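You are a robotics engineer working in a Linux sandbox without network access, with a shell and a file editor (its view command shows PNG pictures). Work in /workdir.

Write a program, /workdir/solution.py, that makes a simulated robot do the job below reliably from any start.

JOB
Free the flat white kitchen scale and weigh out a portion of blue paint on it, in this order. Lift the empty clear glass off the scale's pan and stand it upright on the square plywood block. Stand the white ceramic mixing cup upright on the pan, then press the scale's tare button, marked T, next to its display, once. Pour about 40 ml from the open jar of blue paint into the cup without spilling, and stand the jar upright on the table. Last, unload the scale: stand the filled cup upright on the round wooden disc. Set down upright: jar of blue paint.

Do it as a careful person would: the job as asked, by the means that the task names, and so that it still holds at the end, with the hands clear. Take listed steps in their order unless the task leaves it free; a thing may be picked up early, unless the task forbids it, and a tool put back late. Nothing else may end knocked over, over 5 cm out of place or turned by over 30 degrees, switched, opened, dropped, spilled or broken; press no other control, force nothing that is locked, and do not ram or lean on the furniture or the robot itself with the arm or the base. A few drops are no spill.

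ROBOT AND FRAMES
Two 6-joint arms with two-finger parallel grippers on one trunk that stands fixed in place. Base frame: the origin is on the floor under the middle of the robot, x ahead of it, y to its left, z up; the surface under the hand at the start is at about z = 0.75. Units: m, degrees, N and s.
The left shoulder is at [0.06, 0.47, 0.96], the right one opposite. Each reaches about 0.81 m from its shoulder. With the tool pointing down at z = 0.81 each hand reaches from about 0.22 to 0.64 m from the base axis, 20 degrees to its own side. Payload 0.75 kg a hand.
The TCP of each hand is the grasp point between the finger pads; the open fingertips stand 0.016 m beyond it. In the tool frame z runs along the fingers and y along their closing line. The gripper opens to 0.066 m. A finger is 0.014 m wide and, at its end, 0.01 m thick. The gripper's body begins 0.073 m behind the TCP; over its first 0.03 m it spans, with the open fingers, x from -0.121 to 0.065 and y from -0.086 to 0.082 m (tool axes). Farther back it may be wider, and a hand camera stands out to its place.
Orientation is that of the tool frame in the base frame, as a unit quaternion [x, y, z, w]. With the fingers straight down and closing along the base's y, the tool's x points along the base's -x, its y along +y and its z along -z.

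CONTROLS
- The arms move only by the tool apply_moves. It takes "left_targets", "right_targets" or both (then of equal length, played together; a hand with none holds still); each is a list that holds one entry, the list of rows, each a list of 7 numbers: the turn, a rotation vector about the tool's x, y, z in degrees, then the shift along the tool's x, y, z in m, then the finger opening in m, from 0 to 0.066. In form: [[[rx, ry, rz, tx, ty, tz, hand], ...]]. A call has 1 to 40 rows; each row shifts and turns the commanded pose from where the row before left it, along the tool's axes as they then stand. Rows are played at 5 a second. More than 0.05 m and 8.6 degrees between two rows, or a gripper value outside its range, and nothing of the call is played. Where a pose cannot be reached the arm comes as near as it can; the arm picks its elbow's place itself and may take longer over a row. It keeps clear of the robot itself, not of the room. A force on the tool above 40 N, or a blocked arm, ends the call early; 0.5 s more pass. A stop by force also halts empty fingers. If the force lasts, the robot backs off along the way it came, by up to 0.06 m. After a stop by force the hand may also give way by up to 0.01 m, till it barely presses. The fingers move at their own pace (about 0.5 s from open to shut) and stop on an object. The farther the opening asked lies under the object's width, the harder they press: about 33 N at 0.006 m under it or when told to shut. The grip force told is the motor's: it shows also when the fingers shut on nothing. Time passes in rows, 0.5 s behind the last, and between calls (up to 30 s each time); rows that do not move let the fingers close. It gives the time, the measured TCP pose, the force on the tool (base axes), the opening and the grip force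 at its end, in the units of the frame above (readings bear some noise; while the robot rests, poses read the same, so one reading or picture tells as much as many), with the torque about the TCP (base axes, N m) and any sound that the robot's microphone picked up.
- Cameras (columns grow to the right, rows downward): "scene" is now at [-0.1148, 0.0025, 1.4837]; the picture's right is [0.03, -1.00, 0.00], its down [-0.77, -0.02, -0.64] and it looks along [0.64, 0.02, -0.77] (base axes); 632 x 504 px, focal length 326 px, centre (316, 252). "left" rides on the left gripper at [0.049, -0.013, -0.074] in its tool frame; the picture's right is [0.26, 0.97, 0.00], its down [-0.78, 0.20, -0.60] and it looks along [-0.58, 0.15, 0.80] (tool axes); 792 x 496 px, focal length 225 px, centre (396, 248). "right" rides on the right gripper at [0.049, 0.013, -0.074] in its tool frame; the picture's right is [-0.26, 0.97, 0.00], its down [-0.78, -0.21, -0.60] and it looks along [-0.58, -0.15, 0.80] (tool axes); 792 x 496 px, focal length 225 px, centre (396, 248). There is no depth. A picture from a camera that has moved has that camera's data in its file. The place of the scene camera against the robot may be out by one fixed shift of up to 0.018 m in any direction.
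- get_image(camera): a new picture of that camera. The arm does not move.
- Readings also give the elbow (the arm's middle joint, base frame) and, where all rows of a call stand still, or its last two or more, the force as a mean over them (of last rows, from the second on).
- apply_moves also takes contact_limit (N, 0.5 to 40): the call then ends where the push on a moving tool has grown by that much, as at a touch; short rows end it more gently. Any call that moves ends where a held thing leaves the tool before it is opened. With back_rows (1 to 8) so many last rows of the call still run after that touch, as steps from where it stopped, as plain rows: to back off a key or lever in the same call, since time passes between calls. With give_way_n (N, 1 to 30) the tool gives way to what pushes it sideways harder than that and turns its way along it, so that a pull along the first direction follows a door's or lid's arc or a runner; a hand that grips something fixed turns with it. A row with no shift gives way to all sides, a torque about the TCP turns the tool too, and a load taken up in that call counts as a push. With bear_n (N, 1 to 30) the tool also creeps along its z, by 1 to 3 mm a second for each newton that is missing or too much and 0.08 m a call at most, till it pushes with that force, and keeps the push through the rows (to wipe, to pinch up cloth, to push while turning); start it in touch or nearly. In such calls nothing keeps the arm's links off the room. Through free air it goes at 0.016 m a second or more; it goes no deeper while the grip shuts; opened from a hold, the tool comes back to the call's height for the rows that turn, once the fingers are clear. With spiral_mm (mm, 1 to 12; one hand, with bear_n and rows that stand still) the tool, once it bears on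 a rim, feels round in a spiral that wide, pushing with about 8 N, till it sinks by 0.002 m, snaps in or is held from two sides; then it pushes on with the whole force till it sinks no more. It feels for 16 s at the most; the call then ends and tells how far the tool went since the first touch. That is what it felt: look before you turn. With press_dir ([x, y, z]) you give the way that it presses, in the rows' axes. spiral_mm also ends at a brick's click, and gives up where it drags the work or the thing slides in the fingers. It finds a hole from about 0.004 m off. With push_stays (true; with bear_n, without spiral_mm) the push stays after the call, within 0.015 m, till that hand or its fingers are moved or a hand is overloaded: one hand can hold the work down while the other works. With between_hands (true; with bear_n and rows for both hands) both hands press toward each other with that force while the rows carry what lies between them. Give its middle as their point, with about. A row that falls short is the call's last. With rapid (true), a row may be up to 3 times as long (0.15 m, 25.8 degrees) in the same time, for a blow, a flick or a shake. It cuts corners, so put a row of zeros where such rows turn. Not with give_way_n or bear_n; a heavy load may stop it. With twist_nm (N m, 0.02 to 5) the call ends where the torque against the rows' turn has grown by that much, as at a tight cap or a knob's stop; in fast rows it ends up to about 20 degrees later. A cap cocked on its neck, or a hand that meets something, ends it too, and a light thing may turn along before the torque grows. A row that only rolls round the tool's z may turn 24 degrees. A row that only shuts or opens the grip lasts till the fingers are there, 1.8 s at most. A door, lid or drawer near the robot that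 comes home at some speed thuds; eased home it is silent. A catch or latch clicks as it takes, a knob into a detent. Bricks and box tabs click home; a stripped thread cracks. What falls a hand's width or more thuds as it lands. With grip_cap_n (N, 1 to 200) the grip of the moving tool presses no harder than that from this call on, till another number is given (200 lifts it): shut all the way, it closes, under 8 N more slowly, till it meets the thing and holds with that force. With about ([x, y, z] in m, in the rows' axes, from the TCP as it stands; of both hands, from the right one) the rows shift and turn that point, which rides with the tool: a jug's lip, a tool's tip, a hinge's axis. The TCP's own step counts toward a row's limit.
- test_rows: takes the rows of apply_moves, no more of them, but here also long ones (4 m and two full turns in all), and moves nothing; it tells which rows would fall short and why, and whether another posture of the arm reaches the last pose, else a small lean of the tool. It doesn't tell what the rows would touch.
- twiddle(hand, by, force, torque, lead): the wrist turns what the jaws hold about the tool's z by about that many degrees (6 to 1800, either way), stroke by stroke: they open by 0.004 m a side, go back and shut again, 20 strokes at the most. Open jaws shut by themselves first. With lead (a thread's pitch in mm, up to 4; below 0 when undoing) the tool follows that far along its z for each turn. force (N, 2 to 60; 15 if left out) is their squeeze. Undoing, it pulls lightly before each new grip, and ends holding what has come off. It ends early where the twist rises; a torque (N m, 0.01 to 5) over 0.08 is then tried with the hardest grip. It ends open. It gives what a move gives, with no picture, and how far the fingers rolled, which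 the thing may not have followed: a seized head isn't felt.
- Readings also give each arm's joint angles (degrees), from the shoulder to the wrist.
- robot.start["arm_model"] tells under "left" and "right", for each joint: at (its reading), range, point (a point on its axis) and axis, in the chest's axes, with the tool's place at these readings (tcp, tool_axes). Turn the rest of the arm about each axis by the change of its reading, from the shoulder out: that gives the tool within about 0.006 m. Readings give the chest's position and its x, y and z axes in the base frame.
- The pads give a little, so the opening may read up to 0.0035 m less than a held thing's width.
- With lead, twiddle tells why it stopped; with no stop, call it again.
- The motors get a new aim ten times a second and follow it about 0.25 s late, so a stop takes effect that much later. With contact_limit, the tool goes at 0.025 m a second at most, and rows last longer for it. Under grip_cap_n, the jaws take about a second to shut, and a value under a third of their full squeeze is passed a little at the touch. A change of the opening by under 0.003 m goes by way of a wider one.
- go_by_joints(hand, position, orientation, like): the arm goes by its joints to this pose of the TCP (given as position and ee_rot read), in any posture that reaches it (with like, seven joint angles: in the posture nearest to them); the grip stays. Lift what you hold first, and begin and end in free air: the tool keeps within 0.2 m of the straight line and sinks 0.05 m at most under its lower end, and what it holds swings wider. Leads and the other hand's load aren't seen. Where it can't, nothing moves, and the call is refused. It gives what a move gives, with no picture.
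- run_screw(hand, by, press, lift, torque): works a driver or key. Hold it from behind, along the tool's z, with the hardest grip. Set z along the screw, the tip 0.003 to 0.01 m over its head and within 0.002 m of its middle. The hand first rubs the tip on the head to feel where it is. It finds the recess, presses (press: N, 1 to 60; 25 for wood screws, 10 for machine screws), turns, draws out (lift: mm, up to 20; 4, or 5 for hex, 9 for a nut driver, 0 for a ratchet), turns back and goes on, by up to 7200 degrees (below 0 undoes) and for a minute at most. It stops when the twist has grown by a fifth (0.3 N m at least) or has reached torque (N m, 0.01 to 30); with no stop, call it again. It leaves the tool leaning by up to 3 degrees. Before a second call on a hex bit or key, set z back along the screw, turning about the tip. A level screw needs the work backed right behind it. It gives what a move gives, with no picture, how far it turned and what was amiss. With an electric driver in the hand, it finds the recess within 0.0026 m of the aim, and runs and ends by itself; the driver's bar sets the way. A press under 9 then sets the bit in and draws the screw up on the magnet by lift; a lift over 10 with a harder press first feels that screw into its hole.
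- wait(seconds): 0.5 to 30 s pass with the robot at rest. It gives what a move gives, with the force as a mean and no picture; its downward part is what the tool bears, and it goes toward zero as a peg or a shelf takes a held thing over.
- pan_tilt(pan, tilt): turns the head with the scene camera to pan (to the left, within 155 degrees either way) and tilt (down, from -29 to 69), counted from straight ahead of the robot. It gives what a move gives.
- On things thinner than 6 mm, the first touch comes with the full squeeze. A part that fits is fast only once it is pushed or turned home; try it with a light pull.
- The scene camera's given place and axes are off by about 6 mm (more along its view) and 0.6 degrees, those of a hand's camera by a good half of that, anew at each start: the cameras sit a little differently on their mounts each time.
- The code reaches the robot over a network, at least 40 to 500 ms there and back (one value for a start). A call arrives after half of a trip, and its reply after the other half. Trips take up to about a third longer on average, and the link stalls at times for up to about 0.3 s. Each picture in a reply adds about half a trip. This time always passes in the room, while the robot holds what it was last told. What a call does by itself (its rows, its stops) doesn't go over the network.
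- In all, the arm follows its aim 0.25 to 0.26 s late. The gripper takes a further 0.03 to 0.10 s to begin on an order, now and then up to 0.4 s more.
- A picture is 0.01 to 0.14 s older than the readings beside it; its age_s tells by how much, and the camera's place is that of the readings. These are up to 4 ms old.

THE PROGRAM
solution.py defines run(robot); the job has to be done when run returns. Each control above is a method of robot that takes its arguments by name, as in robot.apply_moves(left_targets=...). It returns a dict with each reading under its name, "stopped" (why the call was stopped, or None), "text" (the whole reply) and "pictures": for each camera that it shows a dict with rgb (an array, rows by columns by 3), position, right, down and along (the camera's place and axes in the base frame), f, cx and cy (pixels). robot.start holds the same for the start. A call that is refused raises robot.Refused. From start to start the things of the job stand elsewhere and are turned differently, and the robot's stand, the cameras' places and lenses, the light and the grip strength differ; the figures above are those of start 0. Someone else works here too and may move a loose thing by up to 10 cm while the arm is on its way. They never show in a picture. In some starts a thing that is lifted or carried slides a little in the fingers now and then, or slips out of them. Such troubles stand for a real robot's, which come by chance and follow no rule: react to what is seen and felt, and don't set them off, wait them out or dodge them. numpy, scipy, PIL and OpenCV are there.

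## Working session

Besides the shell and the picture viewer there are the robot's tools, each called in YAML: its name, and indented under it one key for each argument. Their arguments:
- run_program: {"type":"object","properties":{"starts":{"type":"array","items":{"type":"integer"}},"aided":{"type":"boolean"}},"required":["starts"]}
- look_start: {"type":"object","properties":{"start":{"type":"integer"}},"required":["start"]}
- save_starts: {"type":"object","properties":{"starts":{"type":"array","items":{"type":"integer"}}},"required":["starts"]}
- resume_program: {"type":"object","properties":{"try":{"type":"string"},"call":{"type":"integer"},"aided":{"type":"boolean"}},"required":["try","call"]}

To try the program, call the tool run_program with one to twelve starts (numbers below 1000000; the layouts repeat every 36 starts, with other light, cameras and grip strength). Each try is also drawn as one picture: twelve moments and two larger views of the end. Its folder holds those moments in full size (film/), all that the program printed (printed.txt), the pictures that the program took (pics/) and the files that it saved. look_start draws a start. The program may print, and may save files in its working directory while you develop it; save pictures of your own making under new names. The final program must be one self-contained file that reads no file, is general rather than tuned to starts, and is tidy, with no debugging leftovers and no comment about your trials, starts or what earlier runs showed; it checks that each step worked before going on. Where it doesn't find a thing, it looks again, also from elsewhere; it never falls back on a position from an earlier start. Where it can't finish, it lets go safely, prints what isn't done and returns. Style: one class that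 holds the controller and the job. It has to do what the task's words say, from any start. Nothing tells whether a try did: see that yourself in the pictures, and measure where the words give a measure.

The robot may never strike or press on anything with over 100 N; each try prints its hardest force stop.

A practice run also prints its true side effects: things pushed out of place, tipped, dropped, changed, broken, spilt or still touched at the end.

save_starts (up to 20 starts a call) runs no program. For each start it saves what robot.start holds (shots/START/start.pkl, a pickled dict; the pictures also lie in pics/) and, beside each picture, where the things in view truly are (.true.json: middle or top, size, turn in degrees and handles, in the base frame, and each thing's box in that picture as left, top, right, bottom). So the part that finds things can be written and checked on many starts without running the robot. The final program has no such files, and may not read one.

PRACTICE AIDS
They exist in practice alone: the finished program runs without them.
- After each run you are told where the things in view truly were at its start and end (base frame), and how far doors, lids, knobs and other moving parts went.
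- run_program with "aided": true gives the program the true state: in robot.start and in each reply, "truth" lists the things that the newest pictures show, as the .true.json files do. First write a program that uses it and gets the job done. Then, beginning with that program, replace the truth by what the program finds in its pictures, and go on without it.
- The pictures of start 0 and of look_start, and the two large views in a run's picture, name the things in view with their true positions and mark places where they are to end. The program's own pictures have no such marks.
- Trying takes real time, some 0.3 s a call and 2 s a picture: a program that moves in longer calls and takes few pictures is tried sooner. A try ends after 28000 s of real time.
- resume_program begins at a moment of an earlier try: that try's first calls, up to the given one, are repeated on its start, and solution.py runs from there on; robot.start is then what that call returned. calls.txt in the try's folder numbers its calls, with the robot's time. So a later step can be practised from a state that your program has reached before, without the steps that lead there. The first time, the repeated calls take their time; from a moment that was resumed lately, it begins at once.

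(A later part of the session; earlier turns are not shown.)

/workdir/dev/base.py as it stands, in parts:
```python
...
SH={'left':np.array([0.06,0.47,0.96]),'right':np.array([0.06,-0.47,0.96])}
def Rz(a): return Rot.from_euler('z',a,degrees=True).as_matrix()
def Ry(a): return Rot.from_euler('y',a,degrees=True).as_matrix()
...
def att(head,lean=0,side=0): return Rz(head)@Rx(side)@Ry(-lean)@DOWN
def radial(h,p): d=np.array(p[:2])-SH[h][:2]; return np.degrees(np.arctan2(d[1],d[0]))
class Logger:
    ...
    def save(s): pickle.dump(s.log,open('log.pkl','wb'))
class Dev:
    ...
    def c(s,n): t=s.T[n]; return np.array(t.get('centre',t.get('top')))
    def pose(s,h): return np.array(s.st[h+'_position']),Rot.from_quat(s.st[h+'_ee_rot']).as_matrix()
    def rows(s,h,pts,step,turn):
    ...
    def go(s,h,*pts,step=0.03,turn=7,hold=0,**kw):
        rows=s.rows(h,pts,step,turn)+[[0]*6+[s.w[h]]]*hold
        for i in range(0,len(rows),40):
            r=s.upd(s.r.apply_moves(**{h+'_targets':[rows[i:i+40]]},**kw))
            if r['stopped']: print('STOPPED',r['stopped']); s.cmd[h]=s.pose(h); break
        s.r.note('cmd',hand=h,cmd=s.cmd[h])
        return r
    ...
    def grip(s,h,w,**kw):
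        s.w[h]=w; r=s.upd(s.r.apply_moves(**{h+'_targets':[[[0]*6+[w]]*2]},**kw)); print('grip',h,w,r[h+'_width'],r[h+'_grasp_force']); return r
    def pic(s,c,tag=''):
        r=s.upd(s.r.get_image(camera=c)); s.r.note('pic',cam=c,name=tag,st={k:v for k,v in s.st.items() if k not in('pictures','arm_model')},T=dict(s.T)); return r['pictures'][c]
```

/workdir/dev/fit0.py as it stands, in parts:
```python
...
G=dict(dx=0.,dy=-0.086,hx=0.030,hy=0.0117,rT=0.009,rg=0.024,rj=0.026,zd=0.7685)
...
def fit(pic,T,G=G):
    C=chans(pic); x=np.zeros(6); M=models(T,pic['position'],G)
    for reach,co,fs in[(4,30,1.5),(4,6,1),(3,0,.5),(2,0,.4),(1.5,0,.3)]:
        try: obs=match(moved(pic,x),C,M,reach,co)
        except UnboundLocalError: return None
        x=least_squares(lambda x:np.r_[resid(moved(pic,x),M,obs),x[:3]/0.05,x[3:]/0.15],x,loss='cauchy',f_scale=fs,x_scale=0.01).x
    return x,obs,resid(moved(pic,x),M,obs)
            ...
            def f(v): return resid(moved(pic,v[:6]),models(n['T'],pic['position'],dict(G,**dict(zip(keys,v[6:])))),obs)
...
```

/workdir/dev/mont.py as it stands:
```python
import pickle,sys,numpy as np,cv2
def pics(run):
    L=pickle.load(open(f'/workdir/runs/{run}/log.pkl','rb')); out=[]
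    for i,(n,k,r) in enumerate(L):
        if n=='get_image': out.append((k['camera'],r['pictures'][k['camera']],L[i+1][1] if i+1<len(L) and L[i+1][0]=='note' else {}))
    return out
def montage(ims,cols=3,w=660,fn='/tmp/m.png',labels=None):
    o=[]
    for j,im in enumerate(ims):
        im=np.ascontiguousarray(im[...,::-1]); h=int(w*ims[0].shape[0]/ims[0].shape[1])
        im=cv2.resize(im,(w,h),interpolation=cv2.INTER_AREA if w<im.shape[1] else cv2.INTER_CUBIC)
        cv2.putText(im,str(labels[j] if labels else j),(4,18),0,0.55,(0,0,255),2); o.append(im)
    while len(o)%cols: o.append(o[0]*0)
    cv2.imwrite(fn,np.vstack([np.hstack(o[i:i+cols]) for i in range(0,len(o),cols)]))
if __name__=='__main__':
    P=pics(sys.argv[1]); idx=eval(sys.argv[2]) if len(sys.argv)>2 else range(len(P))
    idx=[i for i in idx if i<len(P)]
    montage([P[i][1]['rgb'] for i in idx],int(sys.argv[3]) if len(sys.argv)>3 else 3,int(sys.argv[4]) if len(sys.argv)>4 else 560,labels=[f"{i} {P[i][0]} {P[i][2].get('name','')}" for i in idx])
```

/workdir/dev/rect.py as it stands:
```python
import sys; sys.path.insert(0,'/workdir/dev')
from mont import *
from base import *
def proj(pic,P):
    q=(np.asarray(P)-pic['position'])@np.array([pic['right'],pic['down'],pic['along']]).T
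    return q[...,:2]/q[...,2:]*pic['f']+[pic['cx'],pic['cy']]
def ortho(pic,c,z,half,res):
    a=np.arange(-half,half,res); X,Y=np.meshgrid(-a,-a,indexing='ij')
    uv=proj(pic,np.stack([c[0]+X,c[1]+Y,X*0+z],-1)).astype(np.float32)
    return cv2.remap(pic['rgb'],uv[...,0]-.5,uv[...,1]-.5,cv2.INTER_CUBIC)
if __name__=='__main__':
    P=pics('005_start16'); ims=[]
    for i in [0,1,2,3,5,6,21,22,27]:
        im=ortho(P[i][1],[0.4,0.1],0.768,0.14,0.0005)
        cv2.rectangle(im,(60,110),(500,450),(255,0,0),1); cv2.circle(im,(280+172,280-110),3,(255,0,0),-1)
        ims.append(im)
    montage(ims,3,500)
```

```bash
cd /workdir; cat > dev/kin.py <<'E'
from base import *
UP,FORE,HAND,BEND=0.3059,0.300,0.1997,np.degrees(np.arctan2(0.06,0.3))
def ik(h,p,R):
    w=np.asarray(p)-HAND*R[:,2]-SH[h]; az=np.degrees(np.arctan2(w[1],w[0])); r=np.hypot(*w[:2]); d=np.linalg.norm(w)
    if d>UP+FORE: return None
    a=np.degrees(np.arccos((UP**2+d*d-FORE**2)/(2*UP*d))); b=np.degrees(np.arccos((FORE**2+d*d-UP**2)/(2*FORE*d)))
    t=np.degrees(np.arctan2(r,w[2])); q2=t-a-BEND; q3=t+b-q2
    M=(Rz(az)@Ry(q2+q3)).T@R
    q4,q5,q6=Rot.from_matrix(M).as_euler('ZYZ',degrees=True)
    return np.array([az,q2,q3,q4,q5,q6])
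def fk(h,q):
    A=Rz(q[0]); F=A@Ry(q[1]+q[2]); R=F@Rz(q[3])@Ry(q[4])@Rz(q[5])
    return SH[h]+UP*(A@Ry(q[1]+BEND))[:,2]+FORE*F[:,2]+HAND*R[:,2],R
E
cat > /tmp/a.py <<'E'
import sys; sys.path.insert(0,'/workdir/dev')
from kin import *
np.set_printoptions(precision=2,suppress=True,linewidth=160)
for run,hh in [('005_start0','left'),('005_start7','right')]:
  L=pickle.load(open(f'/workdir/runs/{run}/log.pkl','rb')); prev={}
  for i,(n,k,r) in enumerate(L):
    if n=='note' and k['tag']=='cmd' and L[i+1][0]=='wait' and k['hand']==hh:
        h=k['hand']; r=L[i+1][2]; qc=ik(h,*k['cmd']); qm=ik(h,r[h+'_position'],Rot.from_quat(r[h+'_ee_rot']).as_matrix())
        if h in prev: print(h[0],qm.round(),np.round(qm-qc,2),np.round(qc-prev[h]).astype(int))
        else: print(qm,r[h+'_joint angles'])
        prev[h]=qc
E
python3 /tmp/a.py
python3 -c "
import sys; sys.path.insert(0,'/workdir/dev')
from rect import *
ims=[]
for s in [0,3,7,11,16,21]:
  for h in ['left','right']:
    d=pickle.load(open(f'shots/{s}/start.pkl','rb')); pic=d['pictures'][h]
    R=Rot.from_quat(d[h+'_ee_rot']).as_matrix(); p=np.array(d[h+'_position'])
    print(s,h,np.round(R.T@(pic['position']-p),4),end='; ')
    im=cv2.resize(pic['rgb'][150:290,280:520],None,fx=3,fy=3,interpolation=cv2.INTER_CUBIC)
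    im=(255*(im/255.)**.6).astype(np.uint8)
    for sy in(-1,1):
      for x in (-.007,.007):
        for y in (0,.01):
          u=(proj(pic,p+R@[x,sy*(d[h+'_width']/2+y),0.016])-[280,150])*3; cv2.circle(im,tuple(int(a) for a in u),3,(255,0,0),-1)
    ims.append(im)
montage(ims,4,450)
"
```

```text
[-65.59   9.08  95.84  31.62  54.31 -60.91] [65.6, 9.2, 0.0, 95.7, -31.6, 54.4, 60.8]
l [-58.  -2. 111.   6.  51. -14.] [-0.44  1.23 -0.53  1.07 -0.28 -0.85] [  8 -13  17 -26  -3  47]
l [-54.   6.  96.   5.  72. -40.] [-0.33 -0.58  0.63  0.5  -0.24 -0.  ] [  4  10 -16   0  21 -27]
l [-52.  -4. 130.  32.  34. -59.] [ 0.29  1.03 -0.71  0.3   0.47  0.34] [  1 -12  35  27 -39 -19]
l [-55.  40.  45.   1.  97.   3.] [-0.01 -0.35 -0.16  0.65  0.54 -0.28] [ -3  46 -86 -31  63  63]
l [-30.  -8. 129. -40.  36.  68.] [-0.38  0.12 -0.01  0.71 -0.18 -0.57] [ 26 -49  84 -41 -60  65]
l [-69.  18. 100.  33.  37. -57.] [ 0.01 -0.92  1.62  1.62 -0.45 -0.99] [ -39   28  -31   73    1 -124]
l [-43.   2. 121. -18.  24.  27.] [-0.1   0.72 -0.02  0.78 -0.29 -0.33] [ 25 -18  22 -50 -13  83]
l [-51.  23.  89.  -8.  52.  29.] [ 0.12 -0.59  0.73  0.85 -0.54 -0.25] [ -7  22 -32  10  29   2]
l [-15.   3. 107. -37.  52.  70.] [0.32 0.71 0.14 0.   0.4  0.63] [ 35 -22  19 -29  -1  40]
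l [-45.  26.  74.  -0.  73.   6.] [ 0.05 -0.7   0.45  0.48  0.04 -0.08] [-30  25 -34  37  22 -63]
l [-42.  22.  90.  -2.  57.  10.] [-0.08  1.45 -0.56  0.29  0.66  0.04] [  4  -7  17  -2 -17   3]
l [-30.  22. 104. -65.  36.  97.] [-0.26 -0.52 -0.45  0.22 -0.43 -0.15] [ 12   2  14 -63 -20  87]
l [-52.  19.  94.  13.  47. -33.] [ 0.03 -0.78  0.63  0.8  -0.12 -0.25] [ -22   -2  -11   77   11 -130]
l [-42.  12. 100. -15.  56.  49.] [-0.38  1.29  0.1   0.86  0.1  -0.65] [ 10  -9   6 -28   8  83]
l [-63.  11. 104.  12.  36. -20.] [ 0.37 -0.38  0.39  0.61  0.04  0.08] [-22   1   3  27 -20 -71]
0 left [ 0.0488 -0.0118 -0.075 ]; 0 right [ 0.0493  0.0124 -0.0739]; 3 left [ 0.0494 -0.0125 -0.0746]; 3 right [ 0.0485  0.0122 -0.0738]; 7 left [ 0.0475 -0.0132 -0.0752]; 7 right [ 0.0488  0.0135 -0.0741]; 11 left [ 0.0489 -0.014  -0.0748]; 11 right [ 0.0478  0.0129 -0.0739]; 16 left [ 0.0482 -0.0122 -0.0747]; 16 right [ 0.0491  0.013  -0.0739]; 21 left [ 0.0489 -0.0125 -0.0744]; 21 right [ 0.0492  0.0128 -0.0739]; Traceback (most recent call last):
  File "/tmp/a.py", line 7, in <module>
    if n=='note' and k['tag']=='cmd' and L[i+1][0]=='wait' and k['hand']==hh:
                                         ~^^^^^
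IndexError: list index out of range
```

View /tmp/m.png

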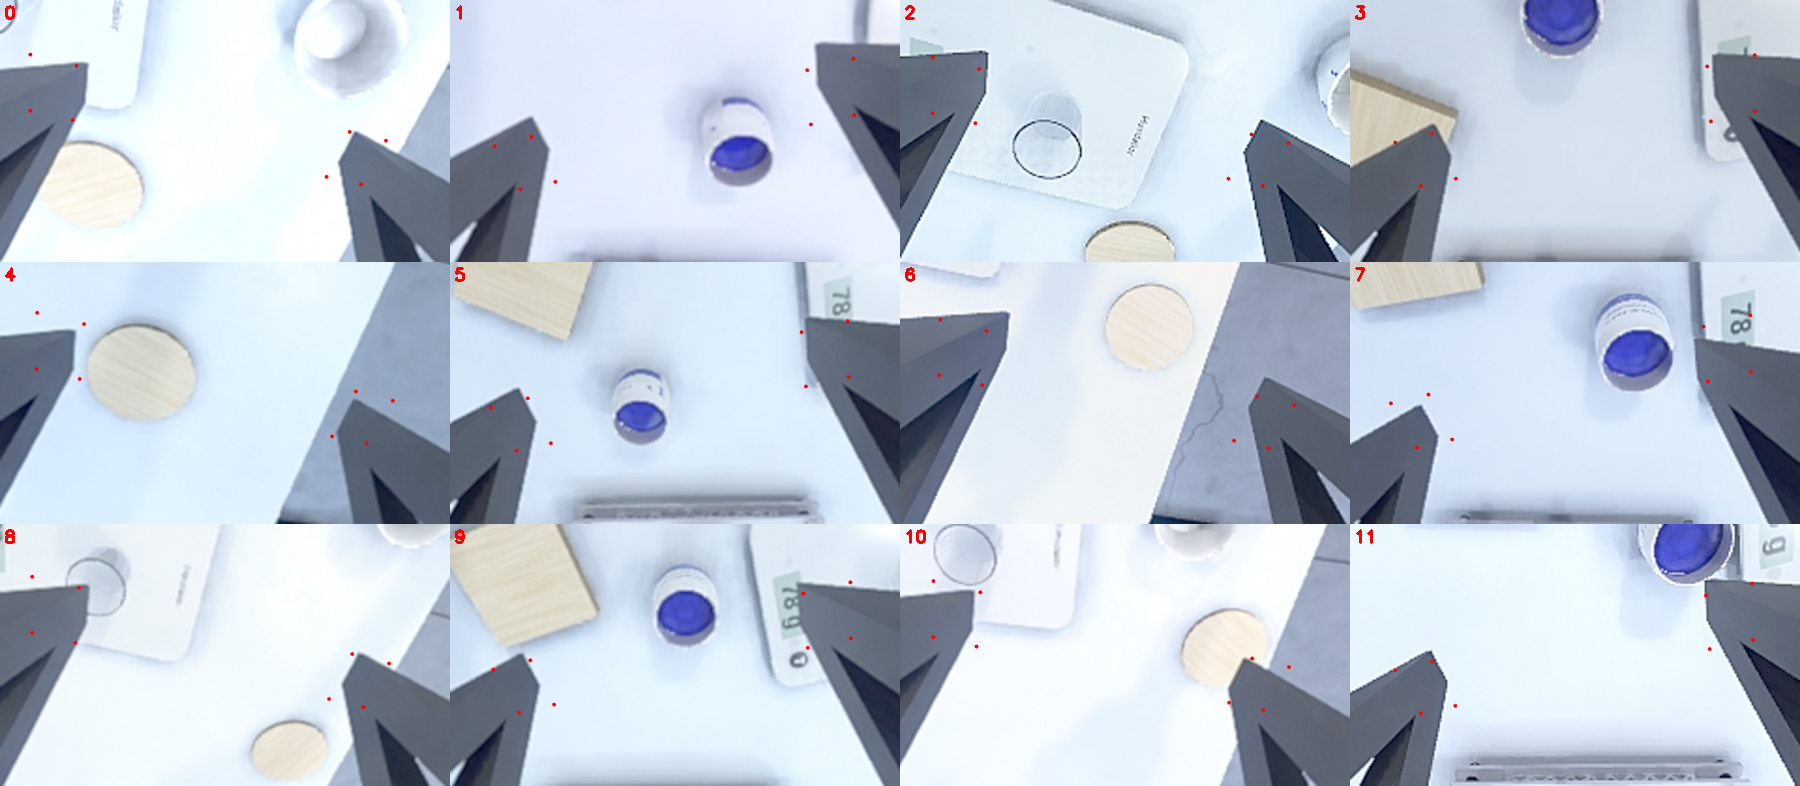

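```bash
cd /workdir; cat > dev/aid.py <<'E'
from kin import *
import fit0
class Aid(Dev):
    def __init__(s,r):
        super().__init__(r); s.dp={h:np.zeros(3) for h in SH}; s.dR={h:np.eye(3) for h in SH}; s.f=open('mylog.txt','w')
    def say(s,*a): print(*a,file=s.f,flush=True)
    def look(s,h,tag=''):
        pic=s.pic(h,tag); f=fit0.fit(pic,s.T)
        if f is None or len(f[1])<3: s.say('no fit',tag); return
        x=f[0]; p,R=s.pose(h); Q=Rot.from_rotvec(x[3:]).as_matrix()
        s.dp[h]=x[:3]+Q@(p-pic['position'])-(p-pic['position']); s.dR[h]=R.T@Q@R
        s.say('look',tag,[o[0] for o in f[1]],np.round(s.dp[h]*1000,1),np.round(np.degrees(R.T@x[3:]),1))
    def rd(s,h,p,R): return np.array(p)-s.dp[h],R@s.dR[h].T
    def to(s,h,p,R,n=0,**k):
        p,R=s.rd(h,p,R); s.go(h,(p,R),**k)
        for i in range(n):
            pm,Rm=s.pose(h); pc,Rc=s.cmd[h]
            if np.linalg.norm(pm-p)<0.0015: break
            s.go(h,(pc+(p-pm),R@Rm.T@Rc),hold=1)
        s.say('to',h,np.round(p,3),*s.err(h,p,R),s.st[h+'_ft_force'],s.st[h+'_width'])
    def by(s,h,d,**k):
        p,R=s.cmd[h]; r=s.go(h,(p+d,R),**k); s.say('by',d,s.st[h+'_position'],*s.err(h),s.st[h+'_ft_force'],s.st[h+'_width'],r['stopped']); return r
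E
cat > solution.py <<'E'
import sys; sys.path.insert(0,'/workdir/dev')
from aid import *
Z=np.array([0,0,1.])
def run(robot):
    d=Aid(robot); L='left'
    S=d.c('kitchen scale'); G=d.c('spare rinse glass'); B=d.c('plywood block'); C=d.c('mixing cup'); J=d.c('jar of blue paint'); D=d.c('wooden disc')
    try:
        d.go('right',([0.28,-0.45,1.05],att(20)))
        R=att(radial(L,G),30); g=G+[0,0,0.005]
        d.to(L,g+0.12*Z-0.02*R[:,2],R); d.look(L,'glass')
        d.to(L,g+0.05*Z,R,2); d.look(L,'glass2')
        d.to(L,g,R,2,step=0.01); d.pic(L,'around'); d.grip(L,0.0); d.pic(L,'shut')
        d.by(L,0.08*Z,step=0.015); d.pic(L,'lifted'); d.say(d.T['spare rinse glass'])
        R=att(radial(L,B),30); b=np.r_[B[:2],g[2]]
        d.to(L,b+0.09*Z,R); d.pic(L,'over block'); d.to(L,b+0.015*Z,R,2,step=0.01)
        for i in range(8): d.by(L,-0.003*Z)
        d.grip(L,0.066); d.by(L,0.1*Z,step=0.015); d.pic(L,'placed'); d.say(d.T['spare rinse glass'])
        # cup
        R=att(radial(L,C),45); d.to(L,[0.35,0.2,1.0],att(-40,20))
        d.to(L,C+0.05*Z-0.08*R[:,2],R); d.pic(L,'cup side')
        hd=radial(L,C); R=att(hd,20); side=Rz(hd)@[0,1,0]
        g=np.r_[C[:2],0.803-0.004]+0.034*side
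        d.to(L,g+0.12*Z,R); d.look(L,'cup'); d.to(L,g+0.04*Z,R,2); d.pic(L,'cup2'); d.to(L,g,R,2,step=0.01); d.pic(L,'around')
        d.grip(L,0.0); d.pic(L,'shut'); d.say(d.T['mixing cup'])
        d.by(L,0.08*Z,step=0.015); d.pic(L,'lifted'); d.say(d.T['mixing cup'])
        hd=radial(L,G); R=att(hd,20); side=Rz(hd)@[0,1,0]; g=np.r_[G[:2],0.817]+0.034*side
        d.to(L,g+0.06*Z,R); d.pic(L,'over pan'); d.say(d.T['mixing cup']); d.to(L,g+0.015*Z,R,2,step=0.01)
        for i in range(8): d.by(L,-0.003*Z)
        d.pic(L,'down'); d.say(d.T['mixing cup'])
        d.grip(L,0.04); d.by(L,0.1*Z,step=0.015); d.pic(L,'placed'); d.say(d.T['mixing cup'])
        # tare
        t=S+[0.055,-0.086,0.012]; R=att(radial(L,t),10); d.grip(L,0)
        d.to(L,t+0.11*Z-0.016*R[:,2],R); d.pic(L,'button'); d.to(L,t+0.012*Z-0.016*R[:,2],R,3,step=0.01); d.pic(L,'button2')
        for i in range(9):
            d.by(L,-0.003*Z); d.say(d.T['kitchen scale tare button']['now'])
        d.pic(L,'pressed'); d.by(L,0.1*Z); d.pic(L,'after')
    finally: d.r.save()
E
```

```text
(no output)
```

run_program:
  starts: [21]
  aided: true

```text
start 21: the program ran to its end; ended at 97 s after 83 calls; force stops 0; side effects: none; picture: runs/006_start21/film.png
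truly, at the start (base frame, m): spare rinse glass middle [0.4, 0.168, 0.797], turned -90.0 degrees; plywood block middle [0.283, -0.125, 0.759], turned 73.0 degrees; mixing cup middle [0.35, 0.356, 0.776], turned 6.0 degrees; kitchen scale pan top [0.4, 0.168, 0.768], turned 0.0 degrees; kitchen scale tare button middle [0.455, 0.064, 0.769], slid to -0.0 (shut 0.0, open 0.002); jar of blue paint middle [0.385, -0.004, 0.781], turned -1.0 degrees; white table top [0.619, -0.412, 0.75], turned -90.0 degrees; wooden disc middle [0.495, 0.438, 0.754], turned 58.0 degrees; kitchen scale middle [0.4, 0.15, 0.759], turned 0.0 degrees; black turntable middle [0.686, -0.132, 0.813], turned to -0.0 degrees (shut 0.0, open 360.0); rinse glass middle [0.635, -0.324, 0.779], turned -105.0 degrees
truly, at the end (base frame, m): spare rinse glass middle [0.283, -0.124, 0.797], turned -118.0 degrees; plywood block middle [0.283, -0.126, 0.759], turned 73.0 degrees; mixing cup middle [0.327, 0.39, 0.776], turned 29.0 degrees; kitchen scale pan top [0.381, 0.187, 0.768], turned -10.0 degrees; kitchen scale tare button middle [0.417, 0.076, 0.769], slid to -0.0 (shut 0.0, open 0.002); jar of blue paint middle [0.385, -0.004, 0.781], turned -1.0 degrees; white table top [0.619, -0.412, 0.75], turned -90.0 degrees; wooden disc middle [0.495, 0.438, 0.754], turned 58.0 degrees; kitchen scale middle [0.378, 0.17, 0.759], turned -10.0 degrees; black turntable middle [0.686, -0.132, 0.813], turned to -0.0 degrees (shut 0.0, open 360.0)
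truly, parts that move: kitchen scale tare button slides from 0 (shut) to 2 (open) mm: -0 at the start, -0 to 0.1 on the way, -0 at the end; black turntable turns from 0 (shut) to 360 (open) degrees: -0 at the start, -0 to -0 on the way, -0 at the end
grip left 0.0 0.0479 26.9
grip left 0.066 0.0661 0.0
grip left 0.0 0.0001 20.8
grip left 0.04 0.0403 0.1
grip left 0 0.0 21.0
```

```bash
cd /workdir; cut -c1-170 runs/006_start21/mylog.txt; python3 dev/mont.py 006_start21 "range(20)" 4 480
```

```text
to left [0.393 0.175 0.939] [ 0.7 -0.9  5.9] [-0.4 -0.6 -0. ] [1.0, -2.7, 6.6] 0.0657
look glass ['disp', 'T', 'glass', 'jar', 'block'] [ 0.7  5.3 -3.6] [-1.   2.7  8.4]
to left [0.399 0.163 0.856] [ 0.2  0.4 -0.8] [-0.1 -0.4  0.1] [4.0, -0.7, 7.6] 0.0657
no fit glass2
to left [0.399 0.163 0.806] [ 0.5 -1.1 -0.6] [-0.1  0.1 -0.1] [3.8, -1.8, 6.1] 0.0657
by [0.   0.   0.08] [0.3928, 0.1686, 0.8631] [ -3.7   4.2 -16.6] [ 1.3  1.4 -0.1] [-0.7, 1.0, -12.6] 0.0479 None
{'name': 'spare rinse glass', 'centre': [0.39, 0.172, 0.856], 'size': [0.05, 0.049, 0.058], 'yaw': -90.0, 'tilt': 2, 'foot_top_z': [0.826, 0.887]}
to left [ 0.282 -0.13   0.896] [ 2.5  3.9 -2.9] [ 0.5 -0.4  0.5] [-7.6, 23.0, -1.0] 0.0479
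to left [ 0.282 -0.13   0.821] [ 0.5  0.5 -3.3] [ 0.2  0.1 -0.2] [2.4, -1.3, 3.2] 0.0479
by [-0.    -0.    -0.003] [0.2829, -0.1304, 0.8177] [ 3.9  1.4 -0.1] [ 0.3 -0.6  0.2] [3.7, -6.5, 3.6] 0.0479 None
by [-0.    -0.    -0.003] [0.2831, -0.1309, 0.8175] [4.1 0.9 2.7] [-0.  -0.7  0.1] [1.8, -3.2, 4.2] 0.0479 None
by [-0.    -0.    -0.003] [0.2832, -0.131, 0.8135] [4.2 0.8 1.7] [ 0.1 -0.6  0.1] [2.0, -1.5, 4.2] 0.0479 None
by [-0.    -0.    -0.003] [0.2833, -0.131, 0.8107] [4.3 0.8 1.9] [ 0.1 -0.7  0.2] [1.9, -0.5, 4.2] 0.0479 None
by [-0.    -0.    -0.003] [0.2829, -0.1311, 0.808] [3.9 0.7 2.2] [ 0.1 -0.7  0.2] [0.4, -1.3, 5.2] 0.0479 None
by [-0.    -0.    -0.003] [0.2829, -0.1307, 0.8052] [3.9 1.1 2.4] [ 0.2 -0.6  0.2] [-2.9, 10.2, 7.5] 0.0479 None
by [-0.    -0.    -0.003] [0.283, -0.1314, 0.8053] [4.  0.4 5.5] [-0.2 -0.7  0.1] [-3.6, 11.4, 8.7] 0.0479 None
by [-0.    -0.    -0.003] [0.2835, -0.1324, 0.8055] [ 4.5 -0.6  8.7] [-0.4 -0.8  0.2] [-4.2, 12.3, 9.8] 0.0479 None
by [0.  0.  0.1] [0.2803, -0.1254, 0.865] [  1.3   6.4 -31.8] [3.  0.5 0.2] [-0.1, 2.4, -8.9] 0.0661 None
{'name': 'spare rinse glass', 'centre': [0.283, -0.124, 0.797], 'size': [0.05, 0.049, 0.058], 'yaw': -118.0, 'tilt': 0, 'foot_top_z': [0.768, 0.826]}
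to left [0.349 0.195 1.004] [ 3.  -3.4 -7. ] [ 0.6  0.5 -0.1] [10.6, -12.3, 0.9] 0.0661
to left [0.297 0.371 0.886] [ 10.3 -26.5  15.4] [ 1.8  4.  -2.3] [12.9, -4.3, 1.0] 0.0661
to left [0.362 0.382 0.923] [-54.7 -37.1 -20.8] [ -7.5 -19.5  -2.8] [11.5, -4.6, 1.9] 0.0661
no fit cup
to left [0.362 0.382 0.843] [-51.9 -35.9  55.3] [ -7.4 -18.9  -2.5] [-11.6, 1.8, -0.2] 0.0661
to left [0.362 0.382 0.803] [18.  -4.2 -6.7] [-0.4 -0.4 -0.1] [2.4, 1.0, 3.7] 0.0661
{'name': 'mixing cup', 'centre': [0.334, 0.387, 0.776], 'size': [0.074, 0.072, 0.053], 'yaw': 28.0, 'tilt': 0, 'foot_top_z': [0.75, 0.803]}
by [0.   0.   0.08] [0.3509, 0.3892, 0.8629] [-35.8 -46.8  96.5] [ -7.7 -18.2  -2.7] [13.8, -4.5, -6.0] 0.0001 None
{'name': 'mixing cup', 'centre': [0.327, 0.39, 0.776], 'size': [0.074, 0.072, 0.053], 'yaw': 29.0, 'tilt': 0, 'foot_top_z': [0.75, 0.803]}
to left [0.422 0.188 0.881] [-93.3 -23.2 134.5] [ -7.3 -18.6  -2.3] [-6.4, 11.6, -4.5] 0.0001
{'name': 'mixing cup', 'centre': [0.327, 0.39, 0.776], 'size': [0.074, 0.072, 0.053], 'yaw': 29.0, 'tilt': 0, 'foot_top_z': [0.75, 0.803]}
to left [0.422 0.188 0.836] [ 15.8  -3.5 -14. ] [-0.  -0.   0.3] [7.8, -4.0, 1.5] 0.0001
by [-0.    -0.    -0.003] [0.4382, 0.1842, 0.8216] [-21.5 -57.  156.6] [ -7.4 -18.7  -2.4] [-1.8, 1.8, 5.4] 0.0001 None
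by [-0.    -0.    -0.003] [0.4386, 0.1834, 0.8199] [-21.1 -57.8 157.9] [ -7.4 -18.8  -2.4] [-2.1, 1.9, 6.3] 0.0001 None
by [-0.    -0.    -0.003] [0.4383, 0.1837, 0.8155] [-21.4 -57.5 156.5] [ -7.4 -18.7  -2.5] [-8.1, 3.8, 4.9] 0.0001 None
by [-0.    -0.    -0.003] [0.4384, 0.1836, 0.8115] [-21.3 -57.6 155.5] [ -7.2 -18.5  -2.6] [-9.7, 5.5, 5.5] 0.0001 None
by [-0.    -0.    -0.003] [0.4385, 0.1835, 0.8079] [-21.2 -57.7 154.9] [ -7.2 -18.5  -2.6] [-11.3, 6.4, 5.7] 0.0001 None
by [-0.    -0.    -0.003] [0.4391, 0.1831, 0.8044] [-20.6 -58.1 154.4] [ -7.2 -18.5  -2.6] [-12.1, 7.8, 4.0] 0.0001 None
by [-0.    -0.    -0.003] [0.4399, 0.1826, 0.8016] [-19.8 -58.6 154.6] [ -7.2 -18.3  -2.7] [-12.4, 7.6, 4.1] 0.0001 None
by [-0.    -0.    -0.003] [0.4405, 0.1822, 0.7989] [-19.2 -59.  154.9] [ -7.2 -18.3  -2.7] [-11.6, 7.2, 4.5] 0.0001 None
{'name': 'mixing cup', 'centre': [0.327, 0.39, 0.776], 'size': [0.074, 0.072, 0.053], 'yaw': 29.0, 'tilt': 0, 'foot_top_z': [0.75, 0.803]}
by [0.  0.  0.1] [0.4146, 0.1948, 0.8807] [-45.1 -46.4 136.7] [ -6.9 -18.   -2.7] [14.3, -9.3, -5.0] 0.0403 None
{'name': 'mixing cup', 'centre': [0.327, 0.39, 0.776], 'size': [0.074, 0.072, 0.053], 'yaw': 29.0, 'tilt': 0, 'foot_top_z': [0.75, 0.803]}
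to left [0.452 0.061 0.9  ] [-109.8  -20.5  155.4] [ -7.  -18.6  -2.9] [-8.2, 16.7, -8.2] 0.0
to left [0.452 0.061 0.802] [ -4.4   1.3 -14.4] [ 0.4  0.3 -0. ] [21.0, -18.6, 0.7] 0.0
by [-0.    -0.    -0.003] [0.4478, 0.062, 0.7879] [ -7.8 -62.8 168.2] [ -7.3 -19.1  -2.6] [11.9, -9.6, 2.8] 0.0 None
0.0
by [-0.    -0.    -0.003] [0.4478, 0.0621, 0.7878] [ -7.8 -62.7 171.1] [ -7.3 -19.1  -2.6] [7.3, -5.0, 6.0] 0.0 None
0.0
by [-0.    -0.    -0.003] [0.4478, 0.062, 0.7878] [ -7.8 -62.8 174.1] [ -7.4 -19.2  -2.6] [0.3, 2.7, 8.5] 0.0 None
0.0
by [-0.    -0.    -0.003] [0.448, 0.0619, 0.7878] [ -7.6 -62.9 177.1] [ -7.4 -19.2  -2.6] [-5.4, 7.0, 10.7] 0.0 None
0.0
by [-0.    -0.    -0.003] [0.4481, 0.0618, 0.7876] [ -7.5 -63.  179.9] [ -7.5 -19.3  -2.7] [-14.2, 15.1, 13.2] 0.0 None
0.0001
by [-0.    -0.    -0.003] [0.4486, 0.0612, 0.7874] [ -7.  -63.6 182.7] [ -7.5 -19.2  -2.8] [-18.5, 20.2, 18.7] 0.0 None
-0.0
by [-0.    -0.    -0.003] [0.4492, 0.0603, 0.7877] [ -6.4 -64.5 186. ] [ -7.6 -19.4  -2.8] [-18.7, 20.6, 19.8] 0.0 None
-0.0
by [-0.    -0.    -0.003] [0.4499, 0.0595, 0.7874] [ -5.7 -65.3 188.7] [ -7.7 -19.4  -2.8] [-18.8, 21.2, 21.1] 0.0 None
-0.0
by [-0.    -0.    -0.003] [0.4518, 0.0574, 0.7874] [ -3.8 -67.4 191.7] [ -8.  -19.6  -2.6] [-19.6, 21.8, 22.6] 0.0 None
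-0.0
by [0.  0.  0.1] [0.418, 0.0741, 0.8409] [-37.6 -50.7 145.2] [ -6.2 -17.5  -2.9] [13.9, -15.5, -4.3] 0.0 None
```

View /tmp/m.png

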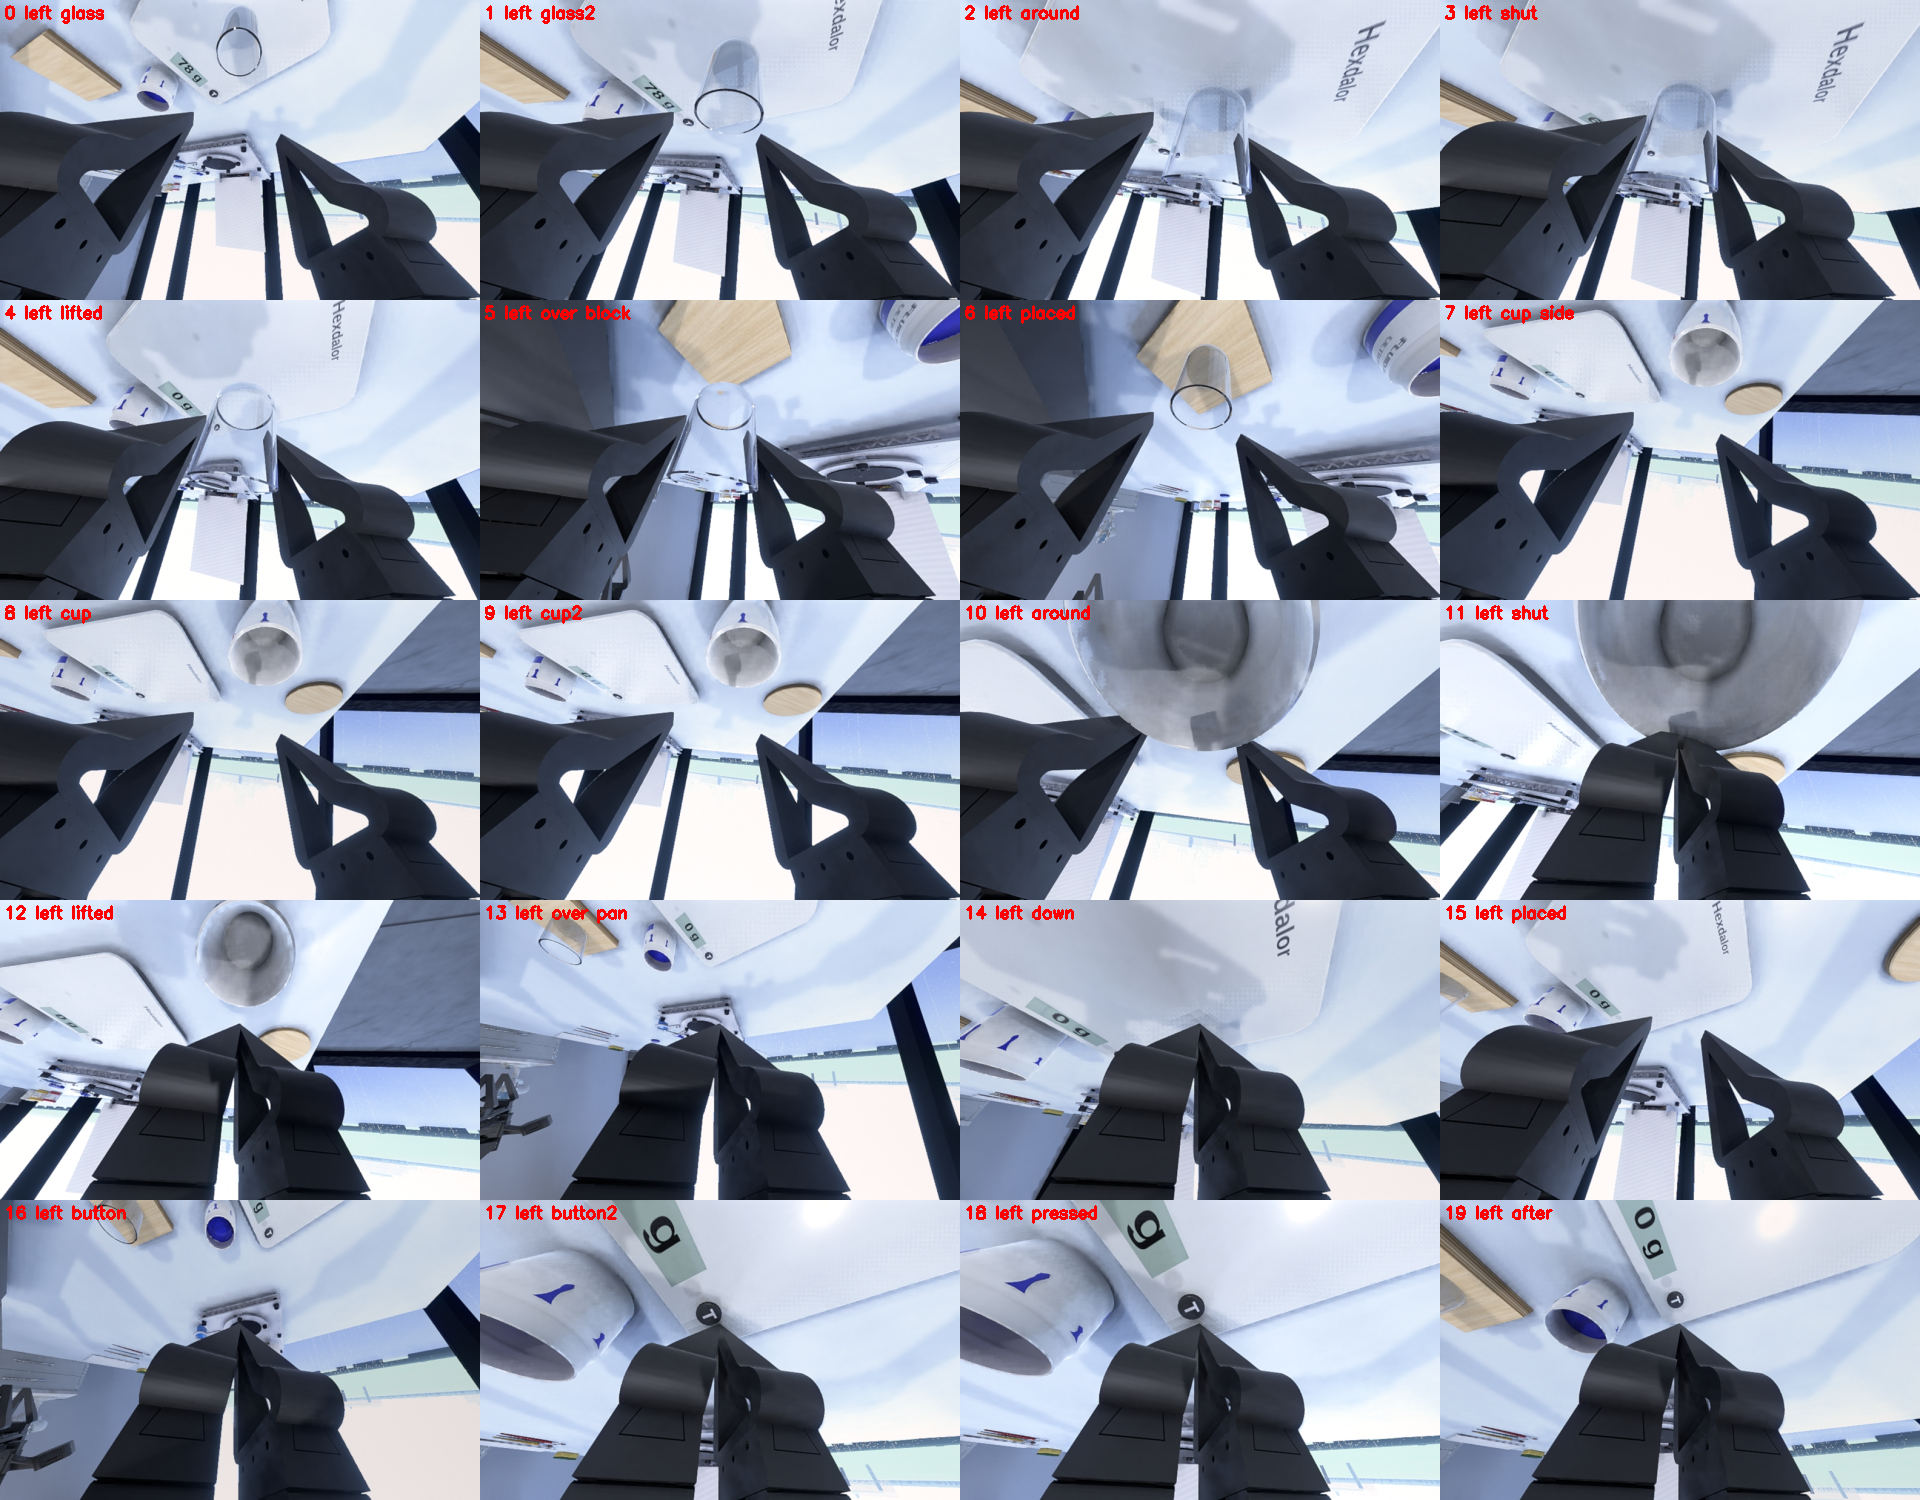

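```bash
cd /workdir; python3 - <<'E'
import sys; sys.path.insert(0,'/workdir/dev')
from kin import *
L=pickle.load(open('/workdir/runs/006_start21/log.pkl','rb'))
base=set(L[0][2])
for i,(n,k,r) in enumerate(L):
    ex={a:b for a,b in r.items() if a not in base and 'allow' not in a and 'mean' not in a}
    if ex and n!='get_image': print(n,ex,r['left_joint angles'],r['left_position'],ik('left',*L[i+1][1]['cmd']).round())
E
cat > solution.py <<'E'
import sys; sys.path.insert(0,'/workdir/dev')
from aid import *
def run(robot):
    d=Aid(robot); L='left'
    d.go('right',([0.28,-0.5,1.05],att(0)))
    d.go(L,([0.4,0.35,0.95],att(-20,10)))
    p0,R0=d.cmd[L]
    for z,lean in [(0.79,0),(0.79,15),(0.79,30),(0.79,45),(0.88,0),(0.88,15),(0.88,30),(0.95,0),(0.95,20)]:
      for y in (0.36,0.0):
        o=''
        for x in np.arange(0.2,0.43,0.02):
            p=np.array([x,y,z]); R=att(radial(L,p),lean); rows=d.rows(L,[([0.42,y,z],att(radial(L,[0.42,y]),lean)),(p,R)],0.04,8); d.cmd[L]=(p0,R0)
            t=robot.test_rows(left_targets=[rows])['text']
            if 'short' in t: o+='x'; last=(round(x,2),ik(L,p,R).round(),t[t.find('('):][:90])
            else: o+='.'
        d.say(z,lean,y,o,last if 'x' in o else '')
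E
```

```text
apply_moves {'left hand out of reach, approached as far as the arm can': "row 7 (row 7: the arm can't take that pose from this posture; short by 0.006 m and 1.0 degrees)"} [29.1, -25.3, 0.0, 159.8, -54.3, 3.7, 66.3] [0.3069, 0.3449, 0.9016] [-23. -26. 168. 178.  10. 172.]
apply_moves {'left hand out of reach, approached as far as the arm can': "row 1 (row 1: the arm can't take that pose from this posture; short by 0.017 m and 6.0 degrees)"} [29.1, -25.4, 0.0, 159.9, -56.9, 3.7, 68.3] [0.307, 0.3452, 0.9018] [-14. -14. 136.  -6.  36.   4.]
apply_moves {'left hand out of reach, approached as far as the arm can': "row 1 (row 1: the arm can't take that pose from this posture; short by 0.024 m and 0.0 degrees)"} [28.8, -25.3, 0.0, 160.0, -62.7, 2.9, 74.1] [0.3076, 0.3443, 0.9021] [-14.  -2. 143. -13.  16.  11.]
apply_moves {'left hand out of reach, approached as far as the arm can': "row 1 (row 1: the arm can't take that pose from this posture; short by 0.019 m and 5.0 degrees)"} [28.4, -24.7, 0.0, 160.0, -63.1, 2.7, 74.1] [0.3082, 0.3459, 0.8999] [ -8.  22. 120.  -1.  37.   3.]
apply_moves {'left hand out of reach, approached as far as the arm can': "row 1 (row 1: the arm can't take that pose from this posture; short by 0.019 m and 5.0 degrees)"} [27.9, -23.9, 0.0, 159.6, -59.7, 2.6, 70.6] [0.3098, 0.3464, 0.8979] [-4. 46. 88.  6. 64. -0.]
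apply_moves {'left hand out of reach, approached as far as the arm can': "row 1 (row 1: the arm can't take that pose from this posture; short by 0.008 m and 2.0 degrees)"} [27.9, -23.9, 0.0, 159.5, -58.2, 2.6, 69.5] [0.3101, 0.3462, 0.8981] [-14.   7. 145. -32.   7.  31.]
```

run_program:
  starts: [21]
  aided: true

```text
start 21: the program crashed; ended at 45 s after 193 calls; force stops 0; side effects: none; picture: runs/007_start21/film.png
truly, at the start (base frame, m): spare rinse glass middle [0.4, 0.168, 0.797], turned -90.0 degrees; plywood block middle [0.283, -0.125, 0.759], turned 73.0 degrees; mixing cup middle [0.35, 0.356, 0.776], turned 6.0 degrees; kitchen scale pan top [0.4, 0.168, 0.768], turned 0.0 degrees; kitchen scale tare button middle [0.455, 0.064, 0.769], slid to -0.0 (shut 0.0, open 0.002); jar of blue paint middle [0.385, -0.004, 0.781], turned -1.0 degrees; white table top [0.619, -0.412, 0.75], turned -90.0 degrees; wooden disc middle [0.495, 0.438, 0.754], turned 58.0 degrees; kitchen scale middle [0.4, 0.15, 0.759], turned 0.0 degrees; black turntable middle [0.686, -0.132, 0.813], turned to -0.0 degrees (shut 0.0, open 360.0); rinse glass middle [0.635, -0.324, 0.779], turned -105.0 degrees
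truly, at the end (base frame, m): spare rinse glass middle [0.4, 0.168, 0.797], turned -90.0 degrees; plywood block middle [0.283, -0.125, 0.759], turned 73.0 degrees; mixing cup middle [0.35, 0.356, 0.776], turned 6.0 degrees; kitchen scale pan top [0.4, 0.168, 0.768], turned 0.0 degrees; kitchen scale tare button middle [0.455, 0.064, 0.769], slid to -0.0 (shut 0.0, open 0.002); jar of blue paint middle [0.385, -0.004, 0.781], turned -1.0 degrees; white table top [0.619, -0.412, 0.75], turned -90.0 degrees; wooden disc middle [0.495, 0.438, 0.754], turned 58.0 degrees; kitchen scale middle [0.4, 0.15, 0.759], turned 0.0 degrees
truly, parts that move: kitchen scale tare button slides from 0 (shut) to 2 (open) mm: -0 at the start, -0 to -0 on the way, -0 at the end; black turntable turns from 0 (shut) to 360 (open) degrees: -0 at the start, -0 to -0 on the way, -0 at the end
Traceback (most recent call last):
  File "solution.py", line 14, in run
    if 'short' in t: o+='x'; last=(round(x,2),ik(L,p,R).round(),t[t.find('('):][:90])
                                              ^^^^^^^^^^^^^^^
AttributeError: 'NoneType' object has no attribute 'round'
```

```bash
cd /workdir; cat runs/007_start21/mylog.txt
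```

```text
0.79 0 0.36 x........... (np.float64(0.2), array([-38.,  -2., 157.,  -0.,  25.,   0.]), "(row 11: the arm would meet the robot's body; short by 0.021 m and 2.0 degrees; no clear p")
0.79 0 0.0 xx.......... (np.float64(0.22), array([-71.,  41.,  81.,   0.,  58.,  -0.]), "(row 15: the arm would meet the robot's body; short by 0.013 m and 1.0 degrees; no clear p")
0.79 15 0.36 xx.......... (np.float64(0.22), array([-35.,  -4., 164.,   0.,   6.,  -0.]), "(row 10: the arm would meet the robot's body; short by 0.02 m and 2.0 degrees; no clear po")
0.79 15 0.0 xx.......... (np.float64(0.22), array([-71.,  34.,  97.,  -0.,  35.,   0.]), "(row 15: the arm would meet the robot's body; short by 0.023 m and 2.0 degrees; no clear p")
0.79 30 0.36 xxxx........ (np.float64(0.26), array([ -29.,    2.,  167.,  180.,   19., -180.]), "(row 9: the arm would meet the robot's body; short by 0.007 m and 1.0 degrees; no clear po")
0.79 30 0.0 xxx......... (np.float64(0.24), array([-69.,  31., 108.,  -0.,  12.,   0.]), "(row 15: the arm would meet the robot's body; short by 0.009 m and 1.0 degrees; no clear p")
0.79 45 0.36 xxxxx....... (np.float64(0.28), array([ -27.,   17.,  171.,  180.,   53., -180.]), "(row 9: the arm would meet the robot's body; short by 0.006 m and 0.0 degrees; no clear po")
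0.79 45 0.0 xxxx........ (np.float64(0.26), array([ -67.,   32.,  116., -180.,   12.,  180.]), "(row 14: the arm would meet the robot's body; short by 0.014 m and 1.0 degrees; no clear p")
0.88 0 0.36 ............ 
0.88 0 0.0 ............ 
0.88 15 0.36 ............ 
0.88 15 0.0 ............ 
0.88 30 0.36 ............ 
0.88 30 0.0 ............ 
0.95 0 0.36 ............ 
```

```bash
cd /workdir; python3 - <<'E'
import re
s=open('dev/base.py').read()
s=s.replace("if r['stopped']: print('STOPPED',r['stopped']);","if r['stopped'] or 'out of reach' in r['text']: print('STOPPED',r['stopped'],[v for k,v in r.items() if 'reach' in k]);")
s=s.replace("print('grip',h,w,r[h+'_width'],r[h+'_grasp_force']); ","")
open('dev/base.py','w').write(s)
E
cat > solution.py <<'E'
import sys; sys.path.insert(0,'/workdir/dev')
from aid import *
Z=np.array([0,0,1.])
def run(robot):
    d=Aid(robot); L='left'
    S=d.c('kitchen scale'); G=d.c('spare rinse glass'); B=d.c('plywood block'); C=d.c('mixing cup'); J=d.c('jar of blue paint'); D=d.c('wooden disc')
    cup=lambda:d.say(d.T['mixing cup'])
    try:
        d.go('right',([0.28,-0.45,1.05],att(20)))
        R=att(radial(L,G),30); g=G+[0,0,0.005]
        d.to(L,g+0.12*Z-0.02*R[:,2],R); d.look(L,'glass')
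        d.to(L,g+0.05*Z,R,2)
        d.to(L,g,R,2,step=0.01); d.grip(L,0.0)
        d.by(L,0.1*Z,step=0.015)
        R=att(radial(L,B),30); b=np.r_[B[:2],g[2]]
        d.to(L,b+0.09*Z,R); d.to(L,b+0.015*Z,R,2,step=0.01)
        d.by(L,-0.018*Z,step=0.003)
        d.grip(L,0.066); d.by(L,0.15*Z,step=0.015)
        # cup
        hd=radial(L,C); R=att(hd,5); side=Rz(hd)@[0,1,0]; d.w[L]=0.036
        g=np.r_[C[:2],0.803-0.004]+0.034*side
        d.to(L,g+0.14*Z,R); d.look(L,'cup'); d.to(L,g+0.04*Z,R,2); d.pic(L,'cup2'); d.to(L,g,R,2,step=0.01); d.pic(L,'around')
        d.grip(L,0.0); d.pic(L,'shut'); cup()
        d.by(L,0.09*Z,step=0.015); d.pic(L,'lifted'); cup()
        hd=radial(L,G); R=att(hd,5); side=Rz(hd)@[0,1,0]; g=np.r_[G[:2],0.817]+0.034*side
        d.to(L,g+0.06*Z,R); d.pic(L,'over pan'); cup(); d.to(L,g+0.015*Z,R,2,step=0.01)
        for i in range(7): d.by(L,-0.003*Z)
        d.pic(L,'down'); cup()
        d.grip(L,0.036); d.by(L,0.15*Z,step=0.015); d.look(L,'placed'); cup()
        # tare
        t=S+[0.055,-0.086,0.012]; R=att(radial(L,t),10); d.grip(L,0)
        d.to(L,t+0.11*Z-0.016*R[:,2],R); d.pic(L,'button'); d.to(L,t+0.012*Z-0.016*R[:,2],R,3,step=0.01); d.pic(L,'button2')
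        for i in range(10):
            d.by(L,-0.003*Z); d.say(d.T['kitchen scale tare button']['now'])
            if d.T['kitchen scale tare button']['now']>0.0015: break
        d.pic(L,'pressed'); d.by(L,0.15*Z); d.pic(L,'after')
    finally: d.r.save()
E
```

```text
(no output)
```

run_program:
  starts: [21]
  aided: true

```text
start 21: the program ran to its end; ended at 75 s after 57 calls; force stops 0; side effects: none; picture: runs/008_start21/film.png
truly, at the start (base frame, m): spare rinse glass middle [0.4, 0.168, 0.797], turned -90.0 degrees; plywood block middle [0.283, -0.125, 0.759], turned 73.0 degrees; mixing cup middle [0.35, 0.356, 0.776], turned 6.0 degrees; kitchen scale pan top [0.4, 0.168, 0.768], turned 0.0 degrees; kitchen scale tare button middle [0.455, 0.064, 0.769], slid to -0.0 (shut 0.0, open 0.002); jar of blue paint middle [0.385, -0.004, 0.781], turned -1.0 degrees; white table top [0.619, -0.412, 0.75], turned -90.0 degrees; wooden disc middle [0.495, 0.438, 0.754], turned 58.0 degrees; kitchen scale middle [0.4, 0.15, 0.759], turned 0.0 degrees; black turntable middle [0.686, -0.132, 0.813], turned to -0.0 degrees (shut 0.0, open 360.0); rinse glass middle [0.635, -0.324, 0.779], turned -105.0 degrees
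truly, at the end (base frame, m): spare rinse glass middle [0.281, -0.121, 0.797], turned -118.0 degrees; plywood block middle [0.283, -0.125, 0.759], turned 73.0 degrees; mixing cup middle [0.411, 0.188, 0.794], turned -22.0 degrees; kitchen scale pan top [0.4, 0.168, 0.768], turned 0.0 degrees; kitchen scale tare button middle [0.455, 0.064, 0.769], slid to -0.0 (shut 0.0, open 0.002); jar of blue paint middle [0.385, -0.004, 0.781], turned -1.0 degrees; white table top [0.619, -0.412, 0.75], turned -90.0 degrees; wooden disc middle [0.495, 0.438, 0.754], turned 58.0 degrees; kitchen scale middle [0.4, 0.15, 0.759], turned 0.0 degrees; black turntable middle [0.686, -0.132, 0.813], turned to -0.0 degrees (shut 0.0, open 360.0); rinse glass middle [0.635, -0.324, 0.779], turned -105.0 degrees
truly, parts that move: kitchen scale tare button slides from 0 (shut) to 2 (open) mm: -0 at the start, -0 to 2 on the way, -0 at the end; black turntable turns from 0 (shut) to 360 (open) degrees: -0 at the start, -0 to -0 on the way, -0 at the end
```

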